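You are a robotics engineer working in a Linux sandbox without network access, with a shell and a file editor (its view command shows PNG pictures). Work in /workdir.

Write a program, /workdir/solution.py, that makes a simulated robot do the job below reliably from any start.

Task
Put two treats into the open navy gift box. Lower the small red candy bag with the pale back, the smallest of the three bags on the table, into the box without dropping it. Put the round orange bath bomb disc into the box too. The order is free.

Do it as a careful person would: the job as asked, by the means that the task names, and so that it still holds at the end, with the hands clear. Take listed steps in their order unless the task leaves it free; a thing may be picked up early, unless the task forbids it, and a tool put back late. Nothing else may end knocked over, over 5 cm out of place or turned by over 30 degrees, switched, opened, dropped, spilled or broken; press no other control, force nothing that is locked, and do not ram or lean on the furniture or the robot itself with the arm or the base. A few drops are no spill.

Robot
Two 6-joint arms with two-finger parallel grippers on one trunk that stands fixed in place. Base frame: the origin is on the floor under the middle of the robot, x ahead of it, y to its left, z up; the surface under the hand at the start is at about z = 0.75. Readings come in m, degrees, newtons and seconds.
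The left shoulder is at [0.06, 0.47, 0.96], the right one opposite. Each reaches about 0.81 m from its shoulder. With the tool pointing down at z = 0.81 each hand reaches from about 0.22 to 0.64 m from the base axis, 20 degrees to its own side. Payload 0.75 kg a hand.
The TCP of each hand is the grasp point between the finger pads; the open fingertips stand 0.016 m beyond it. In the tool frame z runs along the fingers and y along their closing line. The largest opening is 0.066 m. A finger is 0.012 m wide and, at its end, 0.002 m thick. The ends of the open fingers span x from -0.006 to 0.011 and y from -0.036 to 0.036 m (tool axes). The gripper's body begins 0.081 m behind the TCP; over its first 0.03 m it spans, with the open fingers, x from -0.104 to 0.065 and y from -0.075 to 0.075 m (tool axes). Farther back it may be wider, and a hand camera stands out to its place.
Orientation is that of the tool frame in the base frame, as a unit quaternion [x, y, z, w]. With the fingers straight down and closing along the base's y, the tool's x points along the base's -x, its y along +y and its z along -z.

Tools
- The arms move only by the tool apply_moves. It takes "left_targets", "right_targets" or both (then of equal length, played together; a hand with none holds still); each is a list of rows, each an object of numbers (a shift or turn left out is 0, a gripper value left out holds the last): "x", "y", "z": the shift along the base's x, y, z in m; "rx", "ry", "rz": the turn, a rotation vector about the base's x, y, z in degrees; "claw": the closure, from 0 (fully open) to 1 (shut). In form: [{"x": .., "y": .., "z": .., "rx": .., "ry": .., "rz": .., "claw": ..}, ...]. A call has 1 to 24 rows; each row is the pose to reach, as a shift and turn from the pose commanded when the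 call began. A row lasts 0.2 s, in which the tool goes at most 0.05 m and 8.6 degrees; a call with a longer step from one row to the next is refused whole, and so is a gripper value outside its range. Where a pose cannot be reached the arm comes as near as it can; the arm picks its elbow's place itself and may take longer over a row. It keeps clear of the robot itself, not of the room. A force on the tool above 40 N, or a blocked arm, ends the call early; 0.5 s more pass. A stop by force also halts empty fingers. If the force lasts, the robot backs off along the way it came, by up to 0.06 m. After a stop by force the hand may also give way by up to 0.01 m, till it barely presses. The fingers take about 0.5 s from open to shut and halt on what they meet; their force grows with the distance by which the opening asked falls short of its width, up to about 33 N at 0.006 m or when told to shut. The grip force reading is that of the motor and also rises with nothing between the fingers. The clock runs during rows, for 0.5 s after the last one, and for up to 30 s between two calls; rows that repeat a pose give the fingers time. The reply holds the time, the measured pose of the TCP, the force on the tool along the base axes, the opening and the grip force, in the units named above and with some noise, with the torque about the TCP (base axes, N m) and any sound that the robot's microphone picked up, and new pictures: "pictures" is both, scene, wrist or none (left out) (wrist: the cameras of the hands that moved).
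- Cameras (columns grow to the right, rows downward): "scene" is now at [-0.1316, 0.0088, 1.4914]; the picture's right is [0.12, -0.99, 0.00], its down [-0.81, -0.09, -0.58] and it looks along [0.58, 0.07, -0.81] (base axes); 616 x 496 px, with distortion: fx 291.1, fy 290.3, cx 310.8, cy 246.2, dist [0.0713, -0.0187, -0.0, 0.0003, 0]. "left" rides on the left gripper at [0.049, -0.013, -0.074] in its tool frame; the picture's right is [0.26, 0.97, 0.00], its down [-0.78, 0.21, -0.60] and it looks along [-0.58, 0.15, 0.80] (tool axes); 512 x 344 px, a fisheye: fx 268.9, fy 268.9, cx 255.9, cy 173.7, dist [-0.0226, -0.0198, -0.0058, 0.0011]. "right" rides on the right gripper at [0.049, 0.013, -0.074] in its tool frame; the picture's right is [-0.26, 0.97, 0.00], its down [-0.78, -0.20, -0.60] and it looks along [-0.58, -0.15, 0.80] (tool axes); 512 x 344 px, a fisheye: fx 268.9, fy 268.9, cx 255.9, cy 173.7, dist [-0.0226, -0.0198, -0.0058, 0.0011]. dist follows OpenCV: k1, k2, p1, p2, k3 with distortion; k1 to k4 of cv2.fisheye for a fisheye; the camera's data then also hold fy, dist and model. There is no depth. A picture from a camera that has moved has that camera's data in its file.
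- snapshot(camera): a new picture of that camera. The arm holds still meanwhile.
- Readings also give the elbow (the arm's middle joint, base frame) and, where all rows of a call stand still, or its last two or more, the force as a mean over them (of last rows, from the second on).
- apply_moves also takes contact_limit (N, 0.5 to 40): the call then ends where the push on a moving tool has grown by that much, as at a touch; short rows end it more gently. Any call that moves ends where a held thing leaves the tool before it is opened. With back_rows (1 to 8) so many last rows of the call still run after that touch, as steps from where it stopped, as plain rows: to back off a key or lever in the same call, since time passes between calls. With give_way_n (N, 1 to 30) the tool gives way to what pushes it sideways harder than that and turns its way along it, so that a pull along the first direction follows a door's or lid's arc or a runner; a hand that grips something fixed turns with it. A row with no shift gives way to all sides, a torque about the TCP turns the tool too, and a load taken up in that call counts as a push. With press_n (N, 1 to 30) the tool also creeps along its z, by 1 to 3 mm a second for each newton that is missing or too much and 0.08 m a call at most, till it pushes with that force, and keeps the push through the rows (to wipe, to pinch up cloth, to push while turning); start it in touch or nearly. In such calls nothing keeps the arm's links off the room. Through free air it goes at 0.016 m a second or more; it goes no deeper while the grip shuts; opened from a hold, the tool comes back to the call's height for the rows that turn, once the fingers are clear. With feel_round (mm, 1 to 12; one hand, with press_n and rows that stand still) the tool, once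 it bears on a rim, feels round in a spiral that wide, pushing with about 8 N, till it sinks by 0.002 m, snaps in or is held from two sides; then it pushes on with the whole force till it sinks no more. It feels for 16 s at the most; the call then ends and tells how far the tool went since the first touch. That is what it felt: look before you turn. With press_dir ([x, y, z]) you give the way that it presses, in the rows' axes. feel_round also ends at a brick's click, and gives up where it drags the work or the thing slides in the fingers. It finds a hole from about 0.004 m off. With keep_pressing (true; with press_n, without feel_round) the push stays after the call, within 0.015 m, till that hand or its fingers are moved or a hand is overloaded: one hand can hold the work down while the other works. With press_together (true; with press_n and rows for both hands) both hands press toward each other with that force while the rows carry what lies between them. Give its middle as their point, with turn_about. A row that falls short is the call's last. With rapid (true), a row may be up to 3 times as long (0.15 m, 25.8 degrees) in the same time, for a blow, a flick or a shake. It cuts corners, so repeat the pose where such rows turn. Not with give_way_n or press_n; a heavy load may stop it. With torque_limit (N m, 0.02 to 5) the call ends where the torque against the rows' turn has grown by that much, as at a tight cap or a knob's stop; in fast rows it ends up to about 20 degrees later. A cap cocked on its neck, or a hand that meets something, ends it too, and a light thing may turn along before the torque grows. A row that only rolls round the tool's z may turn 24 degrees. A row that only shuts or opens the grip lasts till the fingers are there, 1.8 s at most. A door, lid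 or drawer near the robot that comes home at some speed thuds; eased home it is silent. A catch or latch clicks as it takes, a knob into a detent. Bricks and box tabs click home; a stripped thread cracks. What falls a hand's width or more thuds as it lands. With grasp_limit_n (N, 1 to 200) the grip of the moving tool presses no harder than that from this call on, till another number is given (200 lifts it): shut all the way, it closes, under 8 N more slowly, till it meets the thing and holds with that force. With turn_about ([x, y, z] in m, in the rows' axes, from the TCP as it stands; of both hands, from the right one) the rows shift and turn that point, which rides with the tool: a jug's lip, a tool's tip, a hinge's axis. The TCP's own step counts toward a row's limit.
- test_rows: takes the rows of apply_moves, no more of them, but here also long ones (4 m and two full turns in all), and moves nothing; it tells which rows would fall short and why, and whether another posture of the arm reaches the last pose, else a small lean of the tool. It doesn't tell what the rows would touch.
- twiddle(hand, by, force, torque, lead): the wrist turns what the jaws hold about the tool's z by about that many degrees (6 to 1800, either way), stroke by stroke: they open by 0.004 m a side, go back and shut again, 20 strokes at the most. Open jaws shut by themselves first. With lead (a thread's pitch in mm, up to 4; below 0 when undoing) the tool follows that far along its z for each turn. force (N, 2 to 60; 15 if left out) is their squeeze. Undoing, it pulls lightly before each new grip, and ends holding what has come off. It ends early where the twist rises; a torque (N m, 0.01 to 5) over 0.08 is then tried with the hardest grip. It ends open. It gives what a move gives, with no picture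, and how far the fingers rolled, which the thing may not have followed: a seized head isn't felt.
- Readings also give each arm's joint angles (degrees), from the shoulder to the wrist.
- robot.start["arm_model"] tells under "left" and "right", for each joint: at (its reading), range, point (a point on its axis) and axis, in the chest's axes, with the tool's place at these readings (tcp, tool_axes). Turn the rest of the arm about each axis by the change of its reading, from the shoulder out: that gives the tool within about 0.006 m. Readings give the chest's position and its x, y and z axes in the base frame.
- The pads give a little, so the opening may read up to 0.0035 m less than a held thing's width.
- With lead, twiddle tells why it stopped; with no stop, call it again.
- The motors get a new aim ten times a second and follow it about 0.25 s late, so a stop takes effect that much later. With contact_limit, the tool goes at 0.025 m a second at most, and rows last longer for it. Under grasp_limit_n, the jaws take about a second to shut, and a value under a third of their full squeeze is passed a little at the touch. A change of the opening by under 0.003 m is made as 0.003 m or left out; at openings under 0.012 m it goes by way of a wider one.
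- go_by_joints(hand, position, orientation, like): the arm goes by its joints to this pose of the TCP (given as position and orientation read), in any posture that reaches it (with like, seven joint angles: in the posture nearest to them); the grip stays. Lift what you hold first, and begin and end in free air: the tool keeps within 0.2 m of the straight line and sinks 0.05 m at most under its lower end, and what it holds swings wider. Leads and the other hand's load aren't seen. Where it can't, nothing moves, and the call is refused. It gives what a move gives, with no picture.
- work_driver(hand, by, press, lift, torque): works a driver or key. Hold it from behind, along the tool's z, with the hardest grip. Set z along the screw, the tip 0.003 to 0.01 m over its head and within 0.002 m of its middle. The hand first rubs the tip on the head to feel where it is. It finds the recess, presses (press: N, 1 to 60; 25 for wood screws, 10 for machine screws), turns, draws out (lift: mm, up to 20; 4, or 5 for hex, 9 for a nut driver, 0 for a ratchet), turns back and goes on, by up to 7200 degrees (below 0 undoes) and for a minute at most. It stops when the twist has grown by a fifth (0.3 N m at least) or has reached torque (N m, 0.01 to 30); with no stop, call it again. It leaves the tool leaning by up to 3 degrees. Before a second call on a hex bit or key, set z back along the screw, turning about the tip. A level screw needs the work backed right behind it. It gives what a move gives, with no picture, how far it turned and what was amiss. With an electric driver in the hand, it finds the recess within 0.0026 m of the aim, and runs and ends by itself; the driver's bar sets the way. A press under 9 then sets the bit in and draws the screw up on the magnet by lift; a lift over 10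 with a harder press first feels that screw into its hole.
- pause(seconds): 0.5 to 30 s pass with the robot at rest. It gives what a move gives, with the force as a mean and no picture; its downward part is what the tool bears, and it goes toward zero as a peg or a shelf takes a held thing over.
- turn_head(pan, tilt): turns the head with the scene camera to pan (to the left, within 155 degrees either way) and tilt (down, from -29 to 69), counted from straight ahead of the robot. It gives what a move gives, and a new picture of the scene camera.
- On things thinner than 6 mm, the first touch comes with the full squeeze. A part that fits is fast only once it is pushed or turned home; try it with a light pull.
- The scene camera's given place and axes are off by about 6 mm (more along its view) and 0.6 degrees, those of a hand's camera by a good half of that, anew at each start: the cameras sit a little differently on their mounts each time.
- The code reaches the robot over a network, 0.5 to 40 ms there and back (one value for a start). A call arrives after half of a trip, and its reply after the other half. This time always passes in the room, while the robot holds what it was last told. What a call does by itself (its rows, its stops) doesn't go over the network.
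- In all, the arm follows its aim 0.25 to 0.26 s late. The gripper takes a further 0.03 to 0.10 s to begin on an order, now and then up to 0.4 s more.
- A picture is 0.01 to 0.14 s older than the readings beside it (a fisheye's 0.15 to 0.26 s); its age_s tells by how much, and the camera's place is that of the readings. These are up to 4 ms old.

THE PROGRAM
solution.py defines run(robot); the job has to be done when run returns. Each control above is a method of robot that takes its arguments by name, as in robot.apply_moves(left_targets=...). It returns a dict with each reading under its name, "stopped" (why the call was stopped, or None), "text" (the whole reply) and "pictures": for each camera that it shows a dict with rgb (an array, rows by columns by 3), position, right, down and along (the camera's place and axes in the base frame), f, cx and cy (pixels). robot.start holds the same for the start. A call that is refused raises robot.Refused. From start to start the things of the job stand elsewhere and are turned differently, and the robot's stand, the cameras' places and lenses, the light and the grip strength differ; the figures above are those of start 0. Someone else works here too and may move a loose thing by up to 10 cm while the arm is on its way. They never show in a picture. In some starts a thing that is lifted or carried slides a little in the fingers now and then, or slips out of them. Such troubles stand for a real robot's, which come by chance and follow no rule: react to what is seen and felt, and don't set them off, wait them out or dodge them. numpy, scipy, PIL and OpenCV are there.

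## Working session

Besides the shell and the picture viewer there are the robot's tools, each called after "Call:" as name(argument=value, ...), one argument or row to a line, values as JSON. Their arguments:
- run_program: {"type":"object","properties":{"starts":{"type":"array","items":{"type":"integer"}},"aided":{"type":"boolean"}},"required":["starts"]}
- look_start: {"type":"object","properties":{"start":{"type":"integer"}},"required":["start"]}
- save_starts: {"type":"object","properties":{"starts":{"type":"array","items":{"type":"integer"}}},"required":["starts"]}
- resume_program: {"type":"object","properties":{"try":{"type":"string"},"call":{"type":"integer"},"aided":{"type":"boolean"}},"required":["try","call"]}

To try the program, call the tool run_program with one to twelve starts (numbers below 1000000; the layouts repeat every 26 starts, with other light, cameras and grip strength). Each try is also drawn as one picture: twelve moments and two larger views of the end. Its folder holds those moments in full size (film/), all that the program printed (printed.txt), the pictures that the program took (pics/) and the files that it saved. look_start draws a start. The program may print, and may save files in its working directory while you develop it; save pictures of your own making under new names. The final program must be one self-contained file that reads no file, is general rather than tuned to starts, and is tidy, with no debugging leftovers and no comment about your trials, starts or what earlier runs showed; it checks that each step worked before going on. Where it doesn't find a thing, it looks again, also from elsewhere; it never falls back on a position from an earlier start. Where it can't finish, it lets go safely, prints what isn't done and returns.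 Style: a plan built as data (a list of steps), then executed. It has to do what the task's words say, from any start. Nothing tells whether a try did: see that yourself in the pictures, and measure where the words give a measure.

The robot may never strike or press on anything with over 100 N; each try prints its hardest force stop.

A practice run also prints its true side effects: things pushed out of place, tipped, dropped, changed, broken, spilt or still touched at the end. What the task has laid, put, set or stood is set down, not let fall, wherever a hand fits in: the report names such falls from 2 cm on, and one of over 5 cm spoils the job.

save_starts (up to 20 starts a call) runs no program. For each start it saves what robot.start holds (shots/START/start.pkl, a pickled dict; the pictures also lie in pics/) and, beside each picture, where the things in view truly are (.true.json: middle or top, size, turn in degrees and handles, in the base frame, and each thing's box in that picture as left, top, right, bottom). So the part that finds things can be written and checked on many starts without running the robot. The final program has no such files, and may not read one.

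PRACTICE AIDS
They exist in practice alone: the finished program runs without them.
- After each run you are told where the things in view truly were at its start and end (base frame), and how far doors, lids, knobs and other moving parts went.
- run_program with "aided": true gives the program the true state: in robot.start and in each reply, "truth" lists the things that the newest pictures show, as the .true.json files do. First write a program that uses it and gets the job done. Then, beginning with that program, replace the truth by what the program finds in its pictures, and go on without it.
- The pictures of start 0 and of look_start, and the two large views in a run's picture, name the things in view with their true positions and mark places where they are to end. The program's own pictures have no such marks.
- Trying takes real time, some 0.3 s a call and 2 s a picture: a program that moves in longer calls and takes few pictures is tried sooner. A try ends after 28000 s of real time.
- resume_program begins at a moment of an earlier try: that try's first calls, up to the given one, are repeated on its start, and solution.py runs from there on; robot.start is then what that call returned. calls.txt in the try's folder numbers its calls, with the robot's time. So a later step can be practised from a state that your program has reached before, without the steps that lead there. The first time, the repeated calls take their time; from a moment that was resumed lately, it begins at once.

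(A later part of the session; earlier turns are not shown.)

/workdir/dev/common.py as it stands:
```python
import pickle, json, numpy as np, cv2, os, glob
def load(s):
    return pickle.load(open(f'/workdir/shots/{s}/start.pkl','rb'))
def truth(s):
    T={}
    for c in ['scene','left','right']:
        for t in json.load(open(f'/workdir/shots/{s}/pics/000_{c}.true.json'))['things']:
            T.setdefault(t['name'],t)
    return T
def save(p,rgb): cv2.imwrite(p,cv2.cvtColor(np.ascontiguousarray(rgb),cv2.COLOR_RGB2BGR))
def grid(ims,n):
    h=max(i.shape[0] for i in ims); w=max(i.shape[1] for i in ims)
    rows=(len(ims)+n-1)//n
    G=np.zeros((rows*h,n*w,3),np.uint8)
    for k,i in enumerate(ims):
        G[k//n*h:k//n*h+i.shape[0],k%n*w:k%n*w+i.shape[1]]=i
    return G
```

View /workdir/dev/g0.png

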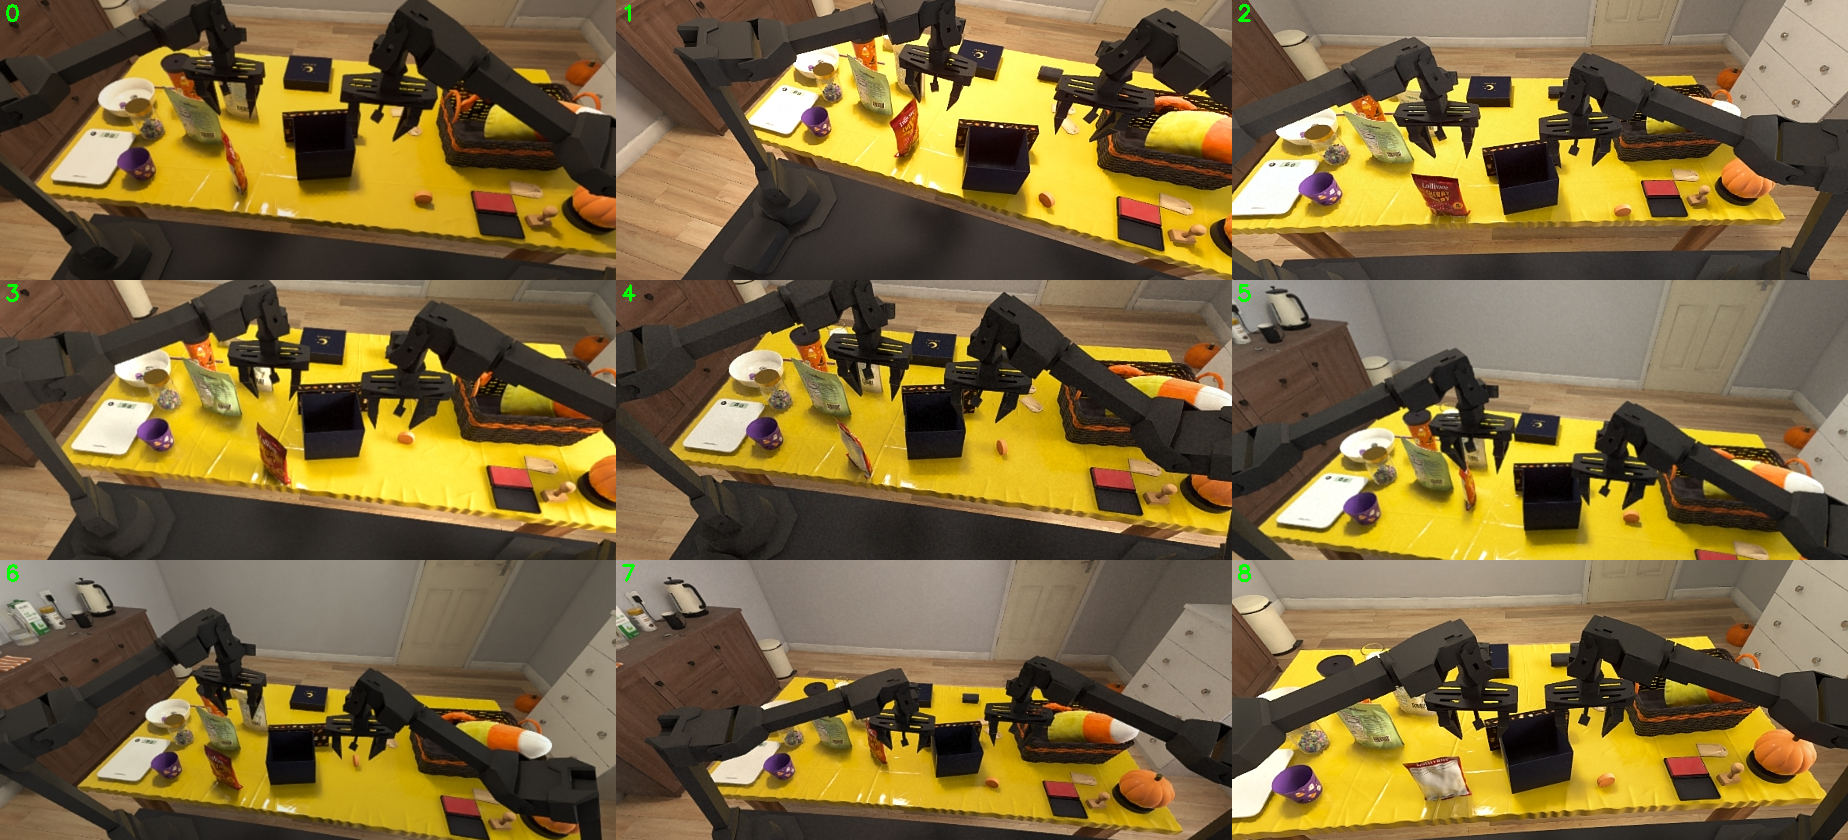

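View /workdir/dev/g1.png

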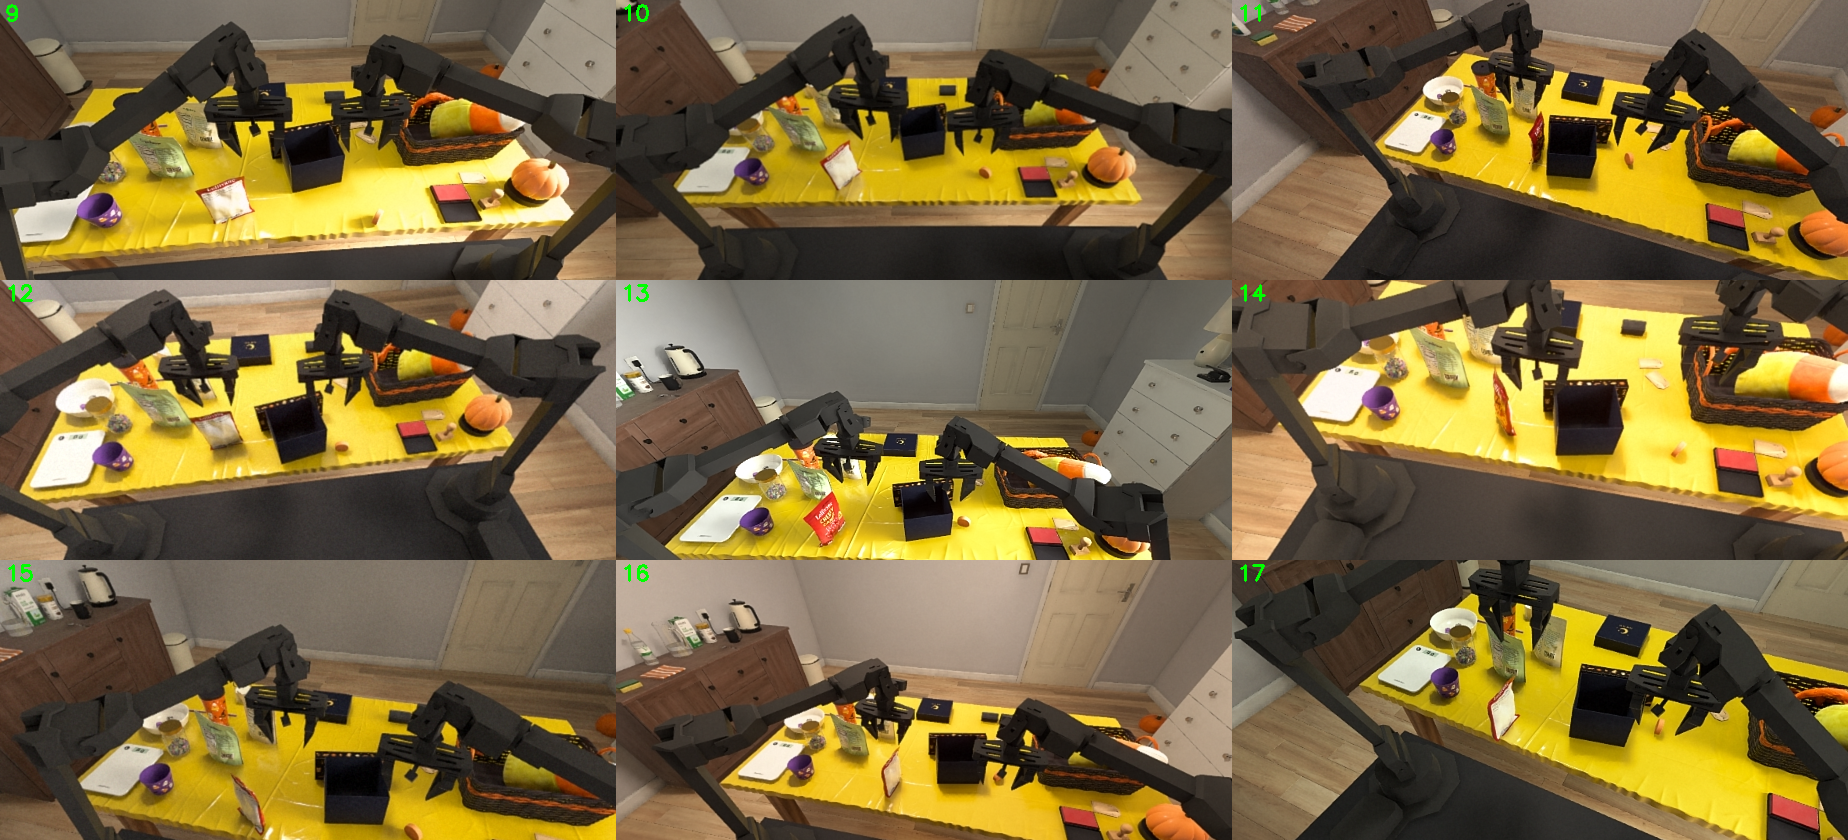

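View /workdir/dev/g2.png

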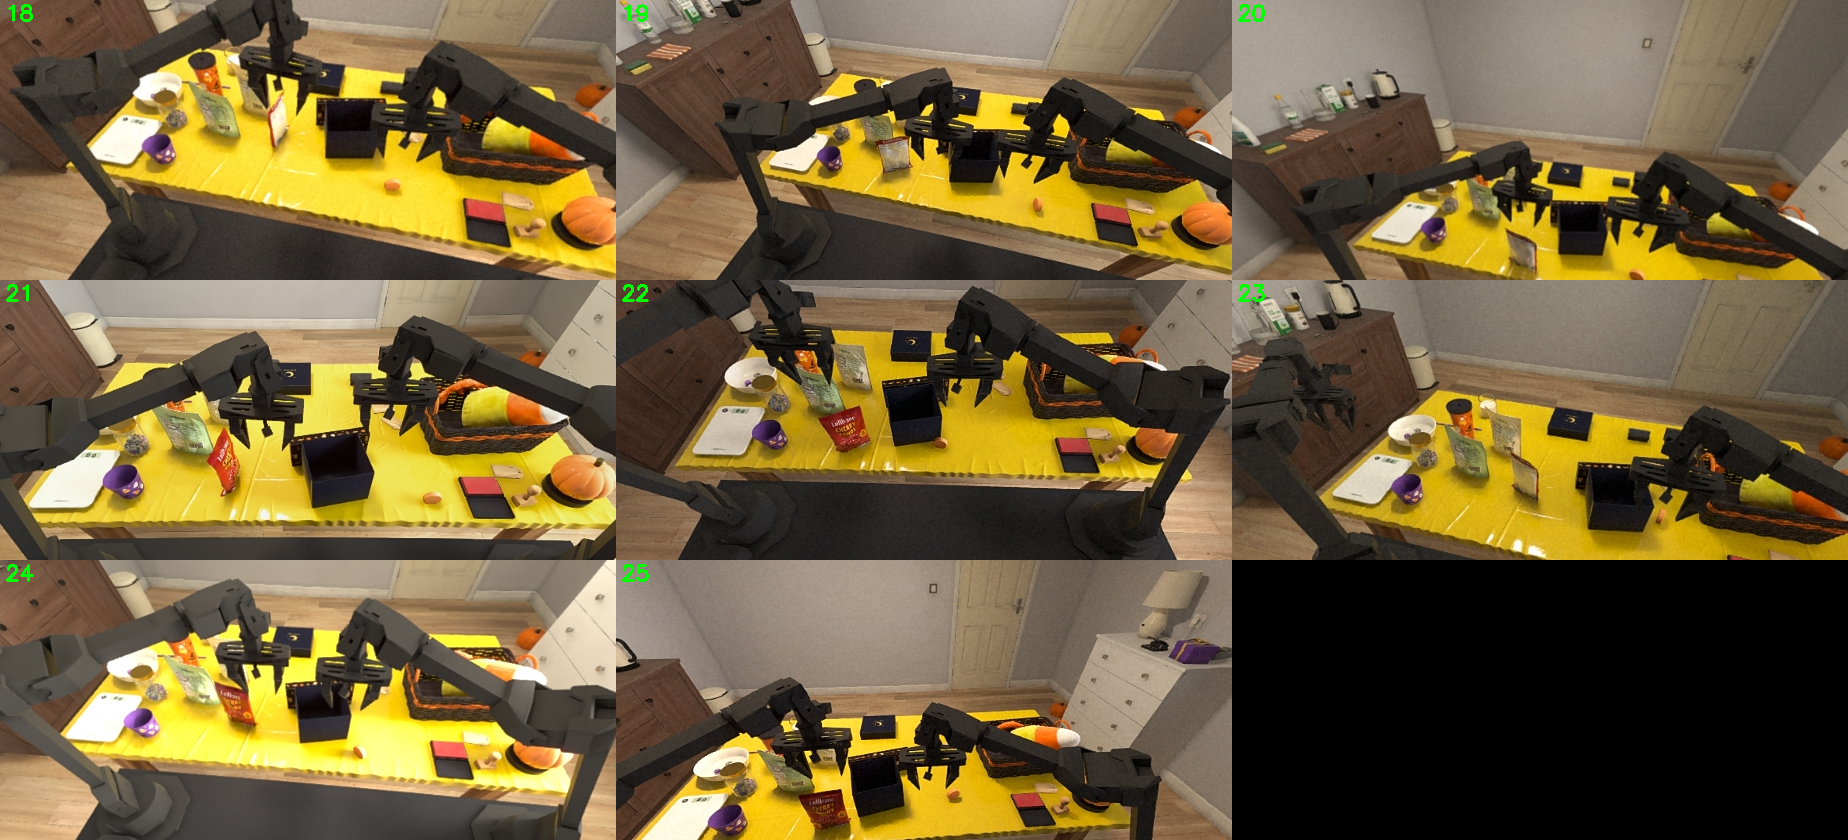

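```bash
cd /workdir/dev && python3 -c "
from common import *
names=set()
for s in range(26):
    T=truth(s); names|=set(T)
    b=T['navy gift box']; a=np.radians(b['yaw']); u=np.array([np.cos(a),np.sin(a)]); v=np.array([np.sin(a),-np.cos(a)])
    def rel(n):
        if n not in T: return None
        d=np.array(T[n]['centre'][:2])-b['centre'][:2]; return (round(float(d@v),3),round(float(d@u),3),T[n].get('yaw'))
    print(s,'box',b['centre'][:2],'disc',rel('bath bomb disc'),'bag',rel('candy bag'),'black',rel('black bath bomb box'),'crisp',T.get('pouch of crispy chocolates',{}).get('centre'),'pb',T.get('pouch of peanut butter cups',{}).get('centre'))
print(names)
ims=[]
for s in [1,2,8,13,14,22,24,17]:
    S=load(s)
    ims+= [S['pictures']['left']['rgb'][::-1,::-1],S['pictures']['right']['rgb'][::-1,::-1]]
save('g0.png',grid(ims,4))
"
```

```text
0 box [0.494, 0.051] disc (-0.188, -0.277, -93.0) bag (-0.056, 0.265, 25.0) black (0.109, -0.009, 101.0) crisp [0.55, 0.465, 0.845] pb [0.695, 0.375, 0.847]
1 box [0.389, -0.016] disc (-0.097, -0.168, -133.0) bag (0.077, 0.283, -15.0) black (0.109, -0.009, 101.0) crisp [0.55, 0.465, 0.845] pb None
2 box [0.438, 0.034] disc (-0.158, -0.271, 95.0) bag (-0.031, 0.252, -98.0) black (0.108, -0.009, 101.0) crisp None pb None
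3 box [0.464, 0.026] disc (-0.031, -0.243, -98.0) bag (-0.114, 0.179, -130.0) black (0.134, -0.032, 101.0) crisp [0.55, 0.415, 0.845] pb None
4 box [0.464, 0.084] disc (-0.062, -0.215, -157.0) bag (-0.085, 0.235, 49.0) black (0.135, -0.031, 101.0) crisp None pb None
5 box [0.494, 0.085] disc (-0.054, -0.257, -89.0) bag (0.077, 0.272, 21.0) black (0.109, -0.009, 101.0) crisp None pb None
6 box [0.464, 0.193] disc (0.007, -0.255, 14.0) bag (-0.058, 0.247, -112.0) black (0.134, -0.032, 101.0) crisp None pb None
7 box [0.494, -0.061] disc (-0.141, -0.119, -108.0) bag (0.068, 0.317, -136.0) black (0.109, -0.009, 101.0) crisp None pb None
8 box [0.423, -0.016] disc (-0.119, -0.176, -79.0) bag (-0.026, 0.258, 98.0) black (0.109, -0.009, 101.0) crisp None pb None
9 box [0.522, -0.066] disc (-0.254, -0.135, 143.0) bag (-0.106, 0.285, 111.0) black (0.109, -0.009, 101.0) crisp None pb None
10 box [0.606, 0.034] disc (-0.225, -0.21, -132.0) bag (-0.122, 0.316, 145.0) black None crisp None pb None
11 box [0.464, 0.1] disc (0.02, -0.235, -153.0) bag (0.031, 0.13, -2.0) black (0.134, -0.032, 101.0) crisp [0.55, 0.465, 0.845] pb None
12 box [0.391, -0.016] disc (-0.091, -0.142, -99.0) bag (0.084, 0.254, 99.0) black (0.108, -0.009, 101.0) crisp [0.55, 0.465, 0.845] pb None
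13 box [0.43, 0.034] disc (-0.042, -0.145, -104.0) bag (0.002, 0.353, -19.0) black (0.109, -0.009, 101.0) crisp None pb None
14 box [0.405, -0.016] disc (-0.079, -0.271, -34.0) bag (0.055, 0.243, -148.0) black (0.109, -0.009, 101.0) crisp None pb None
15 box [0.455, 0.034] disc (-0.113, -0.161, 50.0) bag (-0.064, 0.303, 57.0) black (0.109, -0.009, 101.0) crisp None pb None
16 box [0.575, 0.034] disc (-0.053, -0.166, -38.0) bag (-0.081, 0.264, 169.0) black None crisp None pb None
17 box [0.514, 0.132] disc (0.012, -0.181, 4.0) bag (-0.083, 0.296, 176.0) black None crisp None pb None
18 box [0.588, 0.034] disc (-0.208, -0.128, -78.0) bag (0.034, 0.258, 172.0) black None crisp None pb None
19 box [0.544, -0.004] disc (-0.19, -0.225, 7.0) bag (-0.001, 0.305, 119.0) black None crisp None pb None
20 box [0.544, 0.028] disc (-0.172, -0.183, 67.0) bag (-0.118, 0.218, 74.0) black None crisp None pb None
21 box [0.401, -0.066] disc (-0.127, -0.261, 91.0) bag (0.078, 0.314, -8.0) black (0.108, -0.009, 101.0) crisp None pb None
22 box [0.464, 0.063] disc (-0.107, -0.077, -99.0) bag (-0.05, 0.23, -62.0) black (0.135, -0.031, 101.0) crisp [0.55, 0.415, 0.845] pb None
23 box [0.494, -0.072] disc (-0.029, -0.148, -17.0) bag (0.069, 0.296, 62.0) black (0.109, -0.009, 101.0) crisp [0.55, 0.465, 0.845] pb None
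24 box [0.462, 0.034] disc (-0.151, -0.112, 41.0) bag (0.051, 0.298, -105.0) black (0.109, -0.009, 101.0) crisp None pb None
25 box [0.514, 0.121] disc (-0.096, -0.28, 108.0) bag (-0.081, 0.179, -84.0) black None crisp None pb None
{'bath bomb disc', 'bath bomb box flap', 'candy jar lid', 'wrapped peanut butter cup', 'candy bowl', 'ink pad lid', 'kitchen scale tare button', 'pouch of peanut butter cups', 'boo stamp', 'ink pad', 'tumbler lid', 'kitchen scale', 'pouch of crispy chocolates', 'treat tub', 'candy jar', 'navy gift box', 'candy bag', 'black bath bomb box'}
```

View /workdir/dev/g0.png

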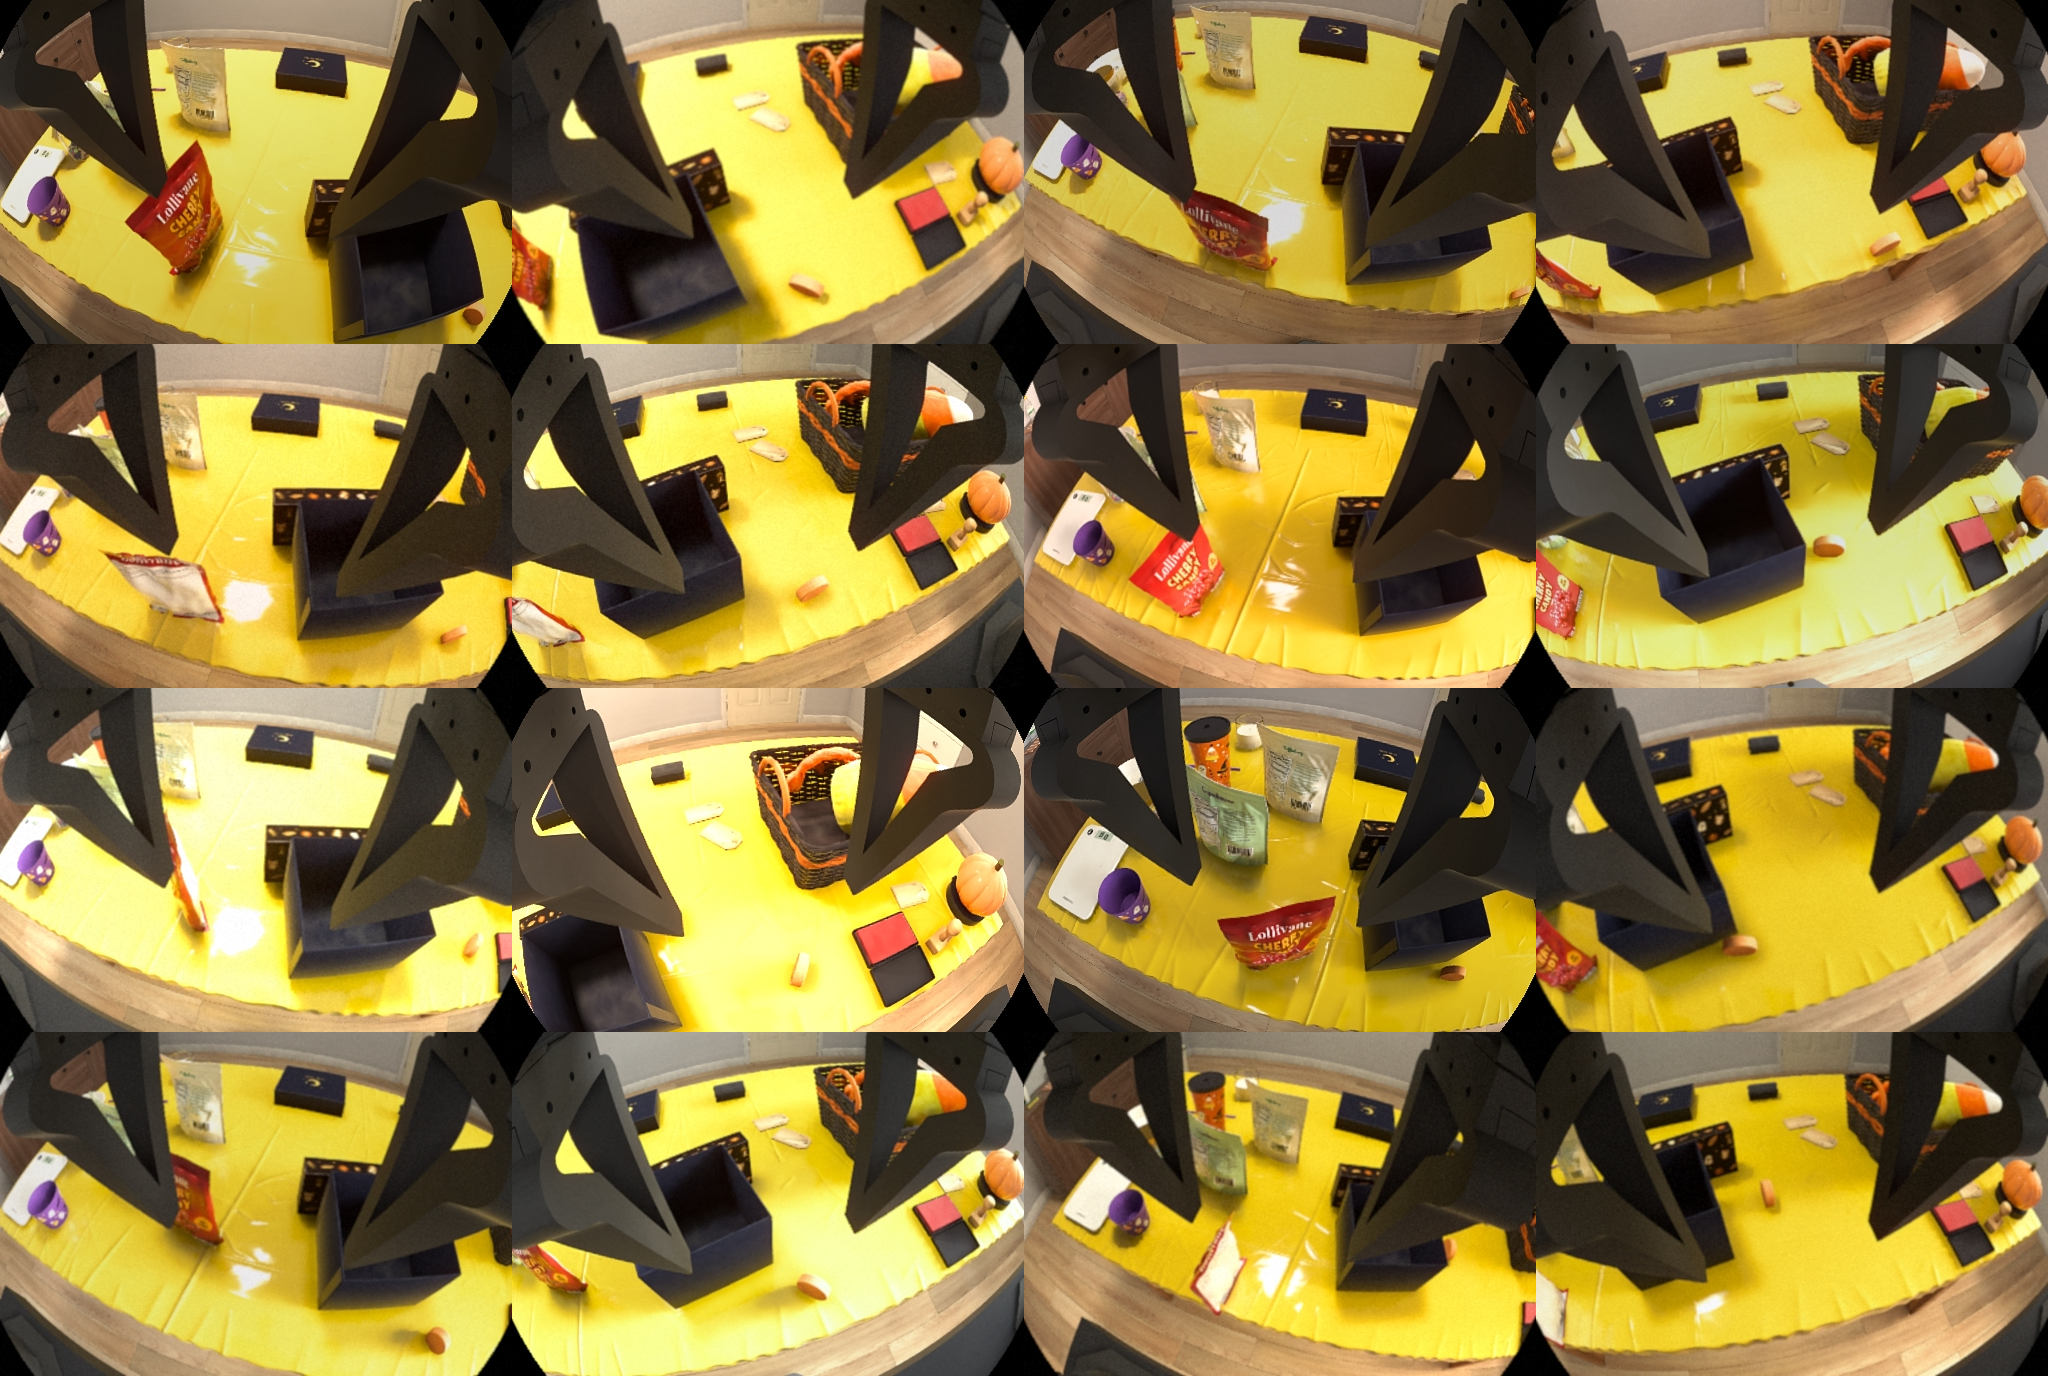

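```bash
cd /workdir && cat > dev/explore_base.py <<'E'
import numpy as np, pickle, time
from scipy.spatial.transform import Rotation as Rot
LOG=[]
def down(yaw=0., lean=(0,0,0)):
    return Rot.from_rotvec(np.radians(lean))*Rot.from_euler('z',yaw,degrees=True)*Rot.from_quat([0,1,0,0])
class R:
    def __init__(s,robot): s.r=robot; s.last=dict(robot.start); LOG.append(('start',robot.start))
    def note(s,tag,rep):
        s.last.update(rep); LOG.append((tag,rep)); return rep
    def pose(s,h): return np.array(s.last[h+'_position']),Rot.from_quat(s.last[h+'_orientation'])
    def go(s,h,p,rot=None,claw=None,step=0.035,ang=7,pictures='none',tag='',hold=0,**kw):
        p0,r0=s.pose(h)
        d=np.array(p)-p0; w=np.degrees((rot*r0.inv()).as_rotvec()) if rot is not None else np.zeros(3)
        n=max(1,int(np.ceil(max(np.linalg.norm(d)/step,np.linalg.norm(w)/ang))))
        parts=int(np.ceil(n/20)); m=int(np.ceil(n/parts))
        for k in range(parts):
            rows=[]
            for i in range(1,m+1):
                f=i/m/parts
                row=dict(zip('x y z rx ry rz'.split(),map(float,np.r_[d*f,w*f])))
                if claw is not None: row['claw']=claw
                rows.append(row)
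            if k==parts-1: rows+= [rows[-1]]*hold
            rep=s.r.apply_moves(**{h+'_targets':rows},pictures=pictures if k==parts-1 else 'none',**kw)
            s.note(tag or 'go',rep)
            if rep['stopped']: print('STOP',rep['stopped']); break
        p1,r1=s.pose(h)
        print(tag,h,'err',np.round((p1-p)*1000,1),np.round(np.degrees((r1*rot.inv()).as_rotvec()),1) if rot is not None else '', 'F',rep[h+'_contact_force'],'w',rep[h+'_grip_width'],rep[h+'_grasp_force'],'t',rep['clock'])
        return rep
    def snap(s,c,tag=''):
        return s.note(tag or 'snap',s.r.snapshot(camera=c))
def dump(): pickle.dump(LOG,open('log.pkl','wb'))
E
cat dev/explore_base.py > solution.py; cat >> solution.py <<'E'
def run(robot):
    r=R(robot)
    try:
        print([m for m in dir(robot) if not m.startswith('_')])
        print(robot.start['truth'])
        rep=r.note('head',robot.turn_head(pan=0,tilt=45)); print(rep['text']); print(rep.keys())
        r.go('right',[0.33,-0.13,1.02],down(0))
        rep=r.go('left',[0.36,0.16,1.05],down(-90,(-35,0,0)),pictures='both',tag='g0'); print(rep['text'])
        for yaw in (45,90,135,170):
            r.go('right',[0.33,-0.13,1.02],down(yaw),pictures='scene',tag='g%d'%yaw); rep=r.snap('left','gl%d'%yaw)
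        print(rep['text'])
        r.go('right',[0.33,-0.13,1.02],down(90),claw=1,pictures='both',tag='gshut'); r.snap('left','glshut')
        r.go('right',[0.33,-0.13,1.02],down(0),claw=0)
        r.go('left',[0.25,0.50,1.10],down(0))
        rep=r.go('right',[0.25,-0.50,1.10],down(0),pictures='both',tag='park')
    finally: dump()
E
```

```text
(no output)
```

Call:
run_program(
  starts=[0],
  aided=true,
)

```text
start 0: the program ran to its end; ended at 26 s after 16 calls; force stops 0; side effects: none; picture: runs/003_start0/film.png
truly, at the start (base frame, m): candy bag middle [0.384, 0.299, 0.835], turned 25.0 degrees; navy gift box middle [0.494, 0.051, 0.816], turned 102.0 degrees; bath bomb disc middle [0.368, -0.259, 0.773], turned -93.0 degrees; bath bomb box flap middle [0.577, 0.189, 0.803], turned to 0.0 degrees (shut 0.0, open 150.0); pouch of crispy chocolates middle [0.55, 0.465, 0.845], turned 78.0 degrees; black bath bomb box middle [0.602, 0.065, 0.804], turned 101.0 degrees; pouch of peanut butter cups middle [0.695, 0.375, 0.847], turned 68.0 degrees
truly, at the end (base frame, m): candy bag middle [0.384, 0.299, 0.835], turned 25.0 degrees; navy gift box middle [0.494, 0.051, 0.816], turned 102.0 degrees; bath bomb disc middle [0.368, -0.259, 0.773], turned -93.0 degrees; boo stamp middle [0.335, -0.56, 0.786], turned 100.0 degrees; ink pad lid middle [0.312, -0.46, 0.753], turned to 180.0 degrees (shut 0.0, open 180.0); treat tub middle [0.375, 0.605, 0.785], turned 90.0 degrees; ink pad middle [0.384, -0.46, 0.757], turned 90.0 degrees; pumpkin lamp middle [0.375, -0.7, 0.824], turned 90.0 degrees; pouch of crispy chocolates middle [0.55, 0.465, 0.845], turned 78.0 degrees; wooden gift tag middle [0.445, -0.565, 0.752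], turned 84.0 degrees; candy jar lid middle [0.55, 0.65, 0.862], turned 90.0 degrees; candy corn plush toy middle [0.695, -0.54, 0.843]; candy jar middle [0.55, 0.65, 0.807], turned 90.0 degrees
truly, parts that move: bath bomb box flap turns from 0 (shut) to 150 (open) degrees: 0 at the start, 0 to 0 on the way, 0 at the end; ink pad lid turns from 0 (shut) to 180 (open) degrees: 180 at the start, 180 to 180 on the way, 180 at the end
: [-0.001, 1.0, -0.004, -0.003]
right_contact_force: [3.7, 4.6, 4.2]
right_ft_torque: [-0.28, 0.24, 0.01]
right_grip_width: 0.0659
right_grasp_force: 0.1
right_joint angles: [60.9, 22.9, 0.0, 49.6, 0.1, 108.0, 60.8]
right_elbow: [0.1429, -0.3198, 1.2129]
chest position: [0.0001, -0.0002, 0.9599]
chest axes: [[1.0, 0.0, 0.0], [0.0, 1.0, 0.0], [0.0, 0.0, 1.0]]
head pan, tilt: [0.0, 45.2]
dict_keys(['stopped', 'text', 'clock', 'left_position', 'left_orientation', 'left_contact_force', 'left_ft_torque', 'left_grip_width', 'left_grasp_force', 'left_joint angles', 'left_elbow', 'right_position', 'right_orientation', 'right_contact_force', 'right_ft_torque', 'right_grip_width', 'right_grasp_force', 'right_joint angles', 'right_elbow', 'chest position', 'chest axes', 'head pan, tilt', 'truth', 'pictures'])
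 right err [ -0.6   0.5 -10. ] [-1.3  1.1 -0.1] F [12.3, 16.5, 4.9] w 0.0659 0.1 t 2.6
g0 left err [-2.1  1.4  3.6] [-0.3  0.5 -0.2] F [-3.9, 0.5, -0.3] w 0.0659 0.1 t 5.9
clock: 5.9
left_position: [0.3579, 0.1614, 1.0536]
left_orientation: [0.674, 0.674, -0.218, 0.211]
left_contact_force: [-3.9, 0.5, -0.3]
left_ft_torque: [-0.02, -0.38, 0.2]
left_grip_width: 0.0659
left_grasp_force: 0.1
left_joint angles: [32.8, 0.1, 0.0, 98.2, 32.7, 65.2, -67.0]
left_elbow: [0.1099, 0.438, 1.26]
right_position: [0.3287, -0.1306, 1.0097]
right_orientation: [0.001, 1.0, -0.01, -0.009]
right_contact_force: [11.2, 15.6, 2.4]
right_ft_torque: [-0.34, 0.16, -0.01]
right_grip_width: 0.0659
right_grasp_force: 0.0
right_joint angles: [51.6, 15.8, 0.0, 78.5, 0.2, 87.2, 51.6]
right_elbow: [0.1471, -0.3608, 1.2318]
left joints allow a turn about the tool's z of: [100.0, -240.0]
chest position: [0.0001, -0.0002, 0.9599]
chest axes: [[1.0, 0.0, 0.0], [0.0, 1.0, 0.0], [0.0, 0.0, 1.0]]
head pan, tilt: [0.0, 45.1]
g45 right err [0.6 0.2 0.6] [ 0.8  2.1 -0.1] F [-0.8, 0.4, -8.0] w 0.0659 0.0 t 7.8
g90 right err [ 1.4 -1.   1.9] [ 0.5  1.9 -0.3] F [5.3, 5.3, -2.2] w 0.0659 0.1 t 9.8
g135 right err [0.5 0.6 1.8] [ 0.9  1.9 -0. ] F [8.3, 8.5, 1.8] w 0.0659 0.1 t 11.7
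g170 right err [ 0.6  0.5 -0.2] [0.4 1.1 0.1] F [8.6, 9.5, 1.3] w 0.0659 0.0 t 13.4
taken
gshut right err [-2.2 -2.2  4.8] [-2.3 -1.1  1. ] F [-4.6, -8.2, -7.1] w 0.0 25.7 t 16.4
 right err [-1.6  0.5  6.5] [-1.5 -0.7  0.1] F [-6.1, -8.5, -2.4] w 0.0659 0.1 t 20.2
 left err [ 4.  -3.2 -4.7] [-0.2  1.1 -0.9] F [0.9, -0.6, -8.8] w 0.0659 0.0 t 23.5
park right err [ 3.3  1.4 -4.7] [ 0.7  1.  -0.1] F [4.2, -0.4, -7.3] w 0.0659 0.0 t 26.4
```

```bash
cd /workdir && ls -R runs/003_start0 | head -60; head -c 1500 runs/003_start0/printed.txt; cat runs/003_start0/calls.txt | cut -c1-200; cd dev; python3 -c "
from common import *
L=pickle.load(open('../runs/003_start0/log.pkl','rb'))
ims=[]
for t,r in L:
    if 'left' in r.get('pictures',{}) and t.startswith('g'): ims.append(r['pictures']['left']['rgb'][::-1,::-1])
save('g0.png',grid(ims,3))
ims=[]
for t,r in L:
    if 'scene' in r.get('pictures',{}) and t.startswith('g'): ims.append(cv2.resize((255*(r['pictures']['scene']['rgb'][130:330,270:470]/255.)**0.6).astype(np.uint8),None,fx=2.5,fy=2.5,interpolation=cv2.INTER_CUBIC))
save('g1.png',grid(ims,3))
"
```

```text
runs/003_start0:
calls.txt
film
film.png
log.pkl
pics
printed.txt
solution.py

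runs/003_start0/film:
00_0s.png
01_1s.png
02_6s.png
03_8s.png
04_10s.png
05_12s.png
06_12s.png
07_13s.png
08_16s.png
09_23s.png
10_26s.png
11_26s.png

runs/003_start0/pics:
000_left.json
000_left.png
000_right.json
000_right.png
000_scene.json
000_scene.png
001_scene.json
001_scene.png
003_left.json
003_left.png
003_scene.json
003_scene.png
004_scene.json
004_scene.png
005_left.json
005_left.png
006_scene.json
006_scene.png
007_left.json
007_left.png
008_scene.json
008_scene.png
009_left.json
009_left.png
010_scene.json
010_scene.png
011_left.json
011_left.png
012_right.json
012_right.png
012_scene.json
012_scene.png
013_left.json
013_left.png
017_right.json
017_right.png
['Refused', 'start']
[{'name': 'candy bag', 'centre': [0.384, 0.299, 0.835], 'size': [0.13, 0.04, 0.17], 'yaw': 25.0, 'tilt': 0, 'foot_top_z': [0.75, 0.92]}, {'name': 'navy gift box', 'centre': [0.494, 0.051, 0.816], 'size': [0.173, 0.157, 0.131], 'yaw': 102.0, 'tilt': 0, 'foot_top_z': [0.75, 0.881]}, {'name': 'bath bomb disc', 'centre': [0.368, -0.259, 0.773], 'size': [0.05, 0.016, 0.047], 'yaw': -93.0, 'tilt': 0, 'foot_top_z': [0.75, 0.797]}, {'name': 'bath bomb box flap', 'centre': [0.577, 0.189, 0.803], 'handles': [[0.562, 0.186, 0.802]], 'moves': 'turns', 'axis': [0.0, 0.0, -1.0], 'pivot': [0.595, 0.193, 0.75], 'now': 0.0, 'shut_open': [0.0, 150.0]}, {'name': 'pouch of crispy chocolates', 'centre': [0.55, 0.465, 0.845], 'size': [0.17, 0.065, 0.19], 'yaw': 78.0, 'tilt': 0, 'foot_top_z': [0.75, 0.94]}, {'name': 'black bath bomb box', 'centre': [0.602, 0.065, 0.804], 'size': [0.252, 0.036, 0.108], 'yaw': 101.0, 'tilt': 0, 'foot_top_z': [0.75, 0.857]}, {'name': 'pouch of peanut butter cups', 'centre': [0.695, 0.375, 0.847], 'size': [0.165, 0.073, 0.195], 'yaw': 68.0, 'tilt': 0, 'foot_top_z': [0.75, 0.945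]}]
clock: 1.1
left_position: [0.349, 0.2316, 1.0683]
left_orientation: [0.0, 1.0, 0.003, -0.003]
left_contact_force: [1.1, -0.6, -0.2]
left_ft_torque: [-0.11, 0.03, -0.01]
left_grip_width: 0.0659
left_grasp_force: 0.0
left_joint angles: [39.6, 3.3, 0.0, 84.4, -0.1, 92.8, 39.5]
left_elbow: [0.1191, 0.4211, 1.256]
right_position: [0.2814, -0.0715, 1.1035]
right_orientation: [-1 1.1 s turn_head
2 2.6 s apply_moves
3 5.9 s apply_moves
4 7.8 s apply_moves
5 7.8 s snapshot
6 9.8 s apply_moves
7 9.8 s snapshot
8 11.7 s apply_moves
9 11.7 s snapshot
10 13.4 s apply_moves
11 13.5 s snapshot
12 16.4 s apply_moves
13 16.4 s snapshot
14 20.2 s apply_moves
15 23.5 s apply_moves
16 26.4 s apply_moves
```

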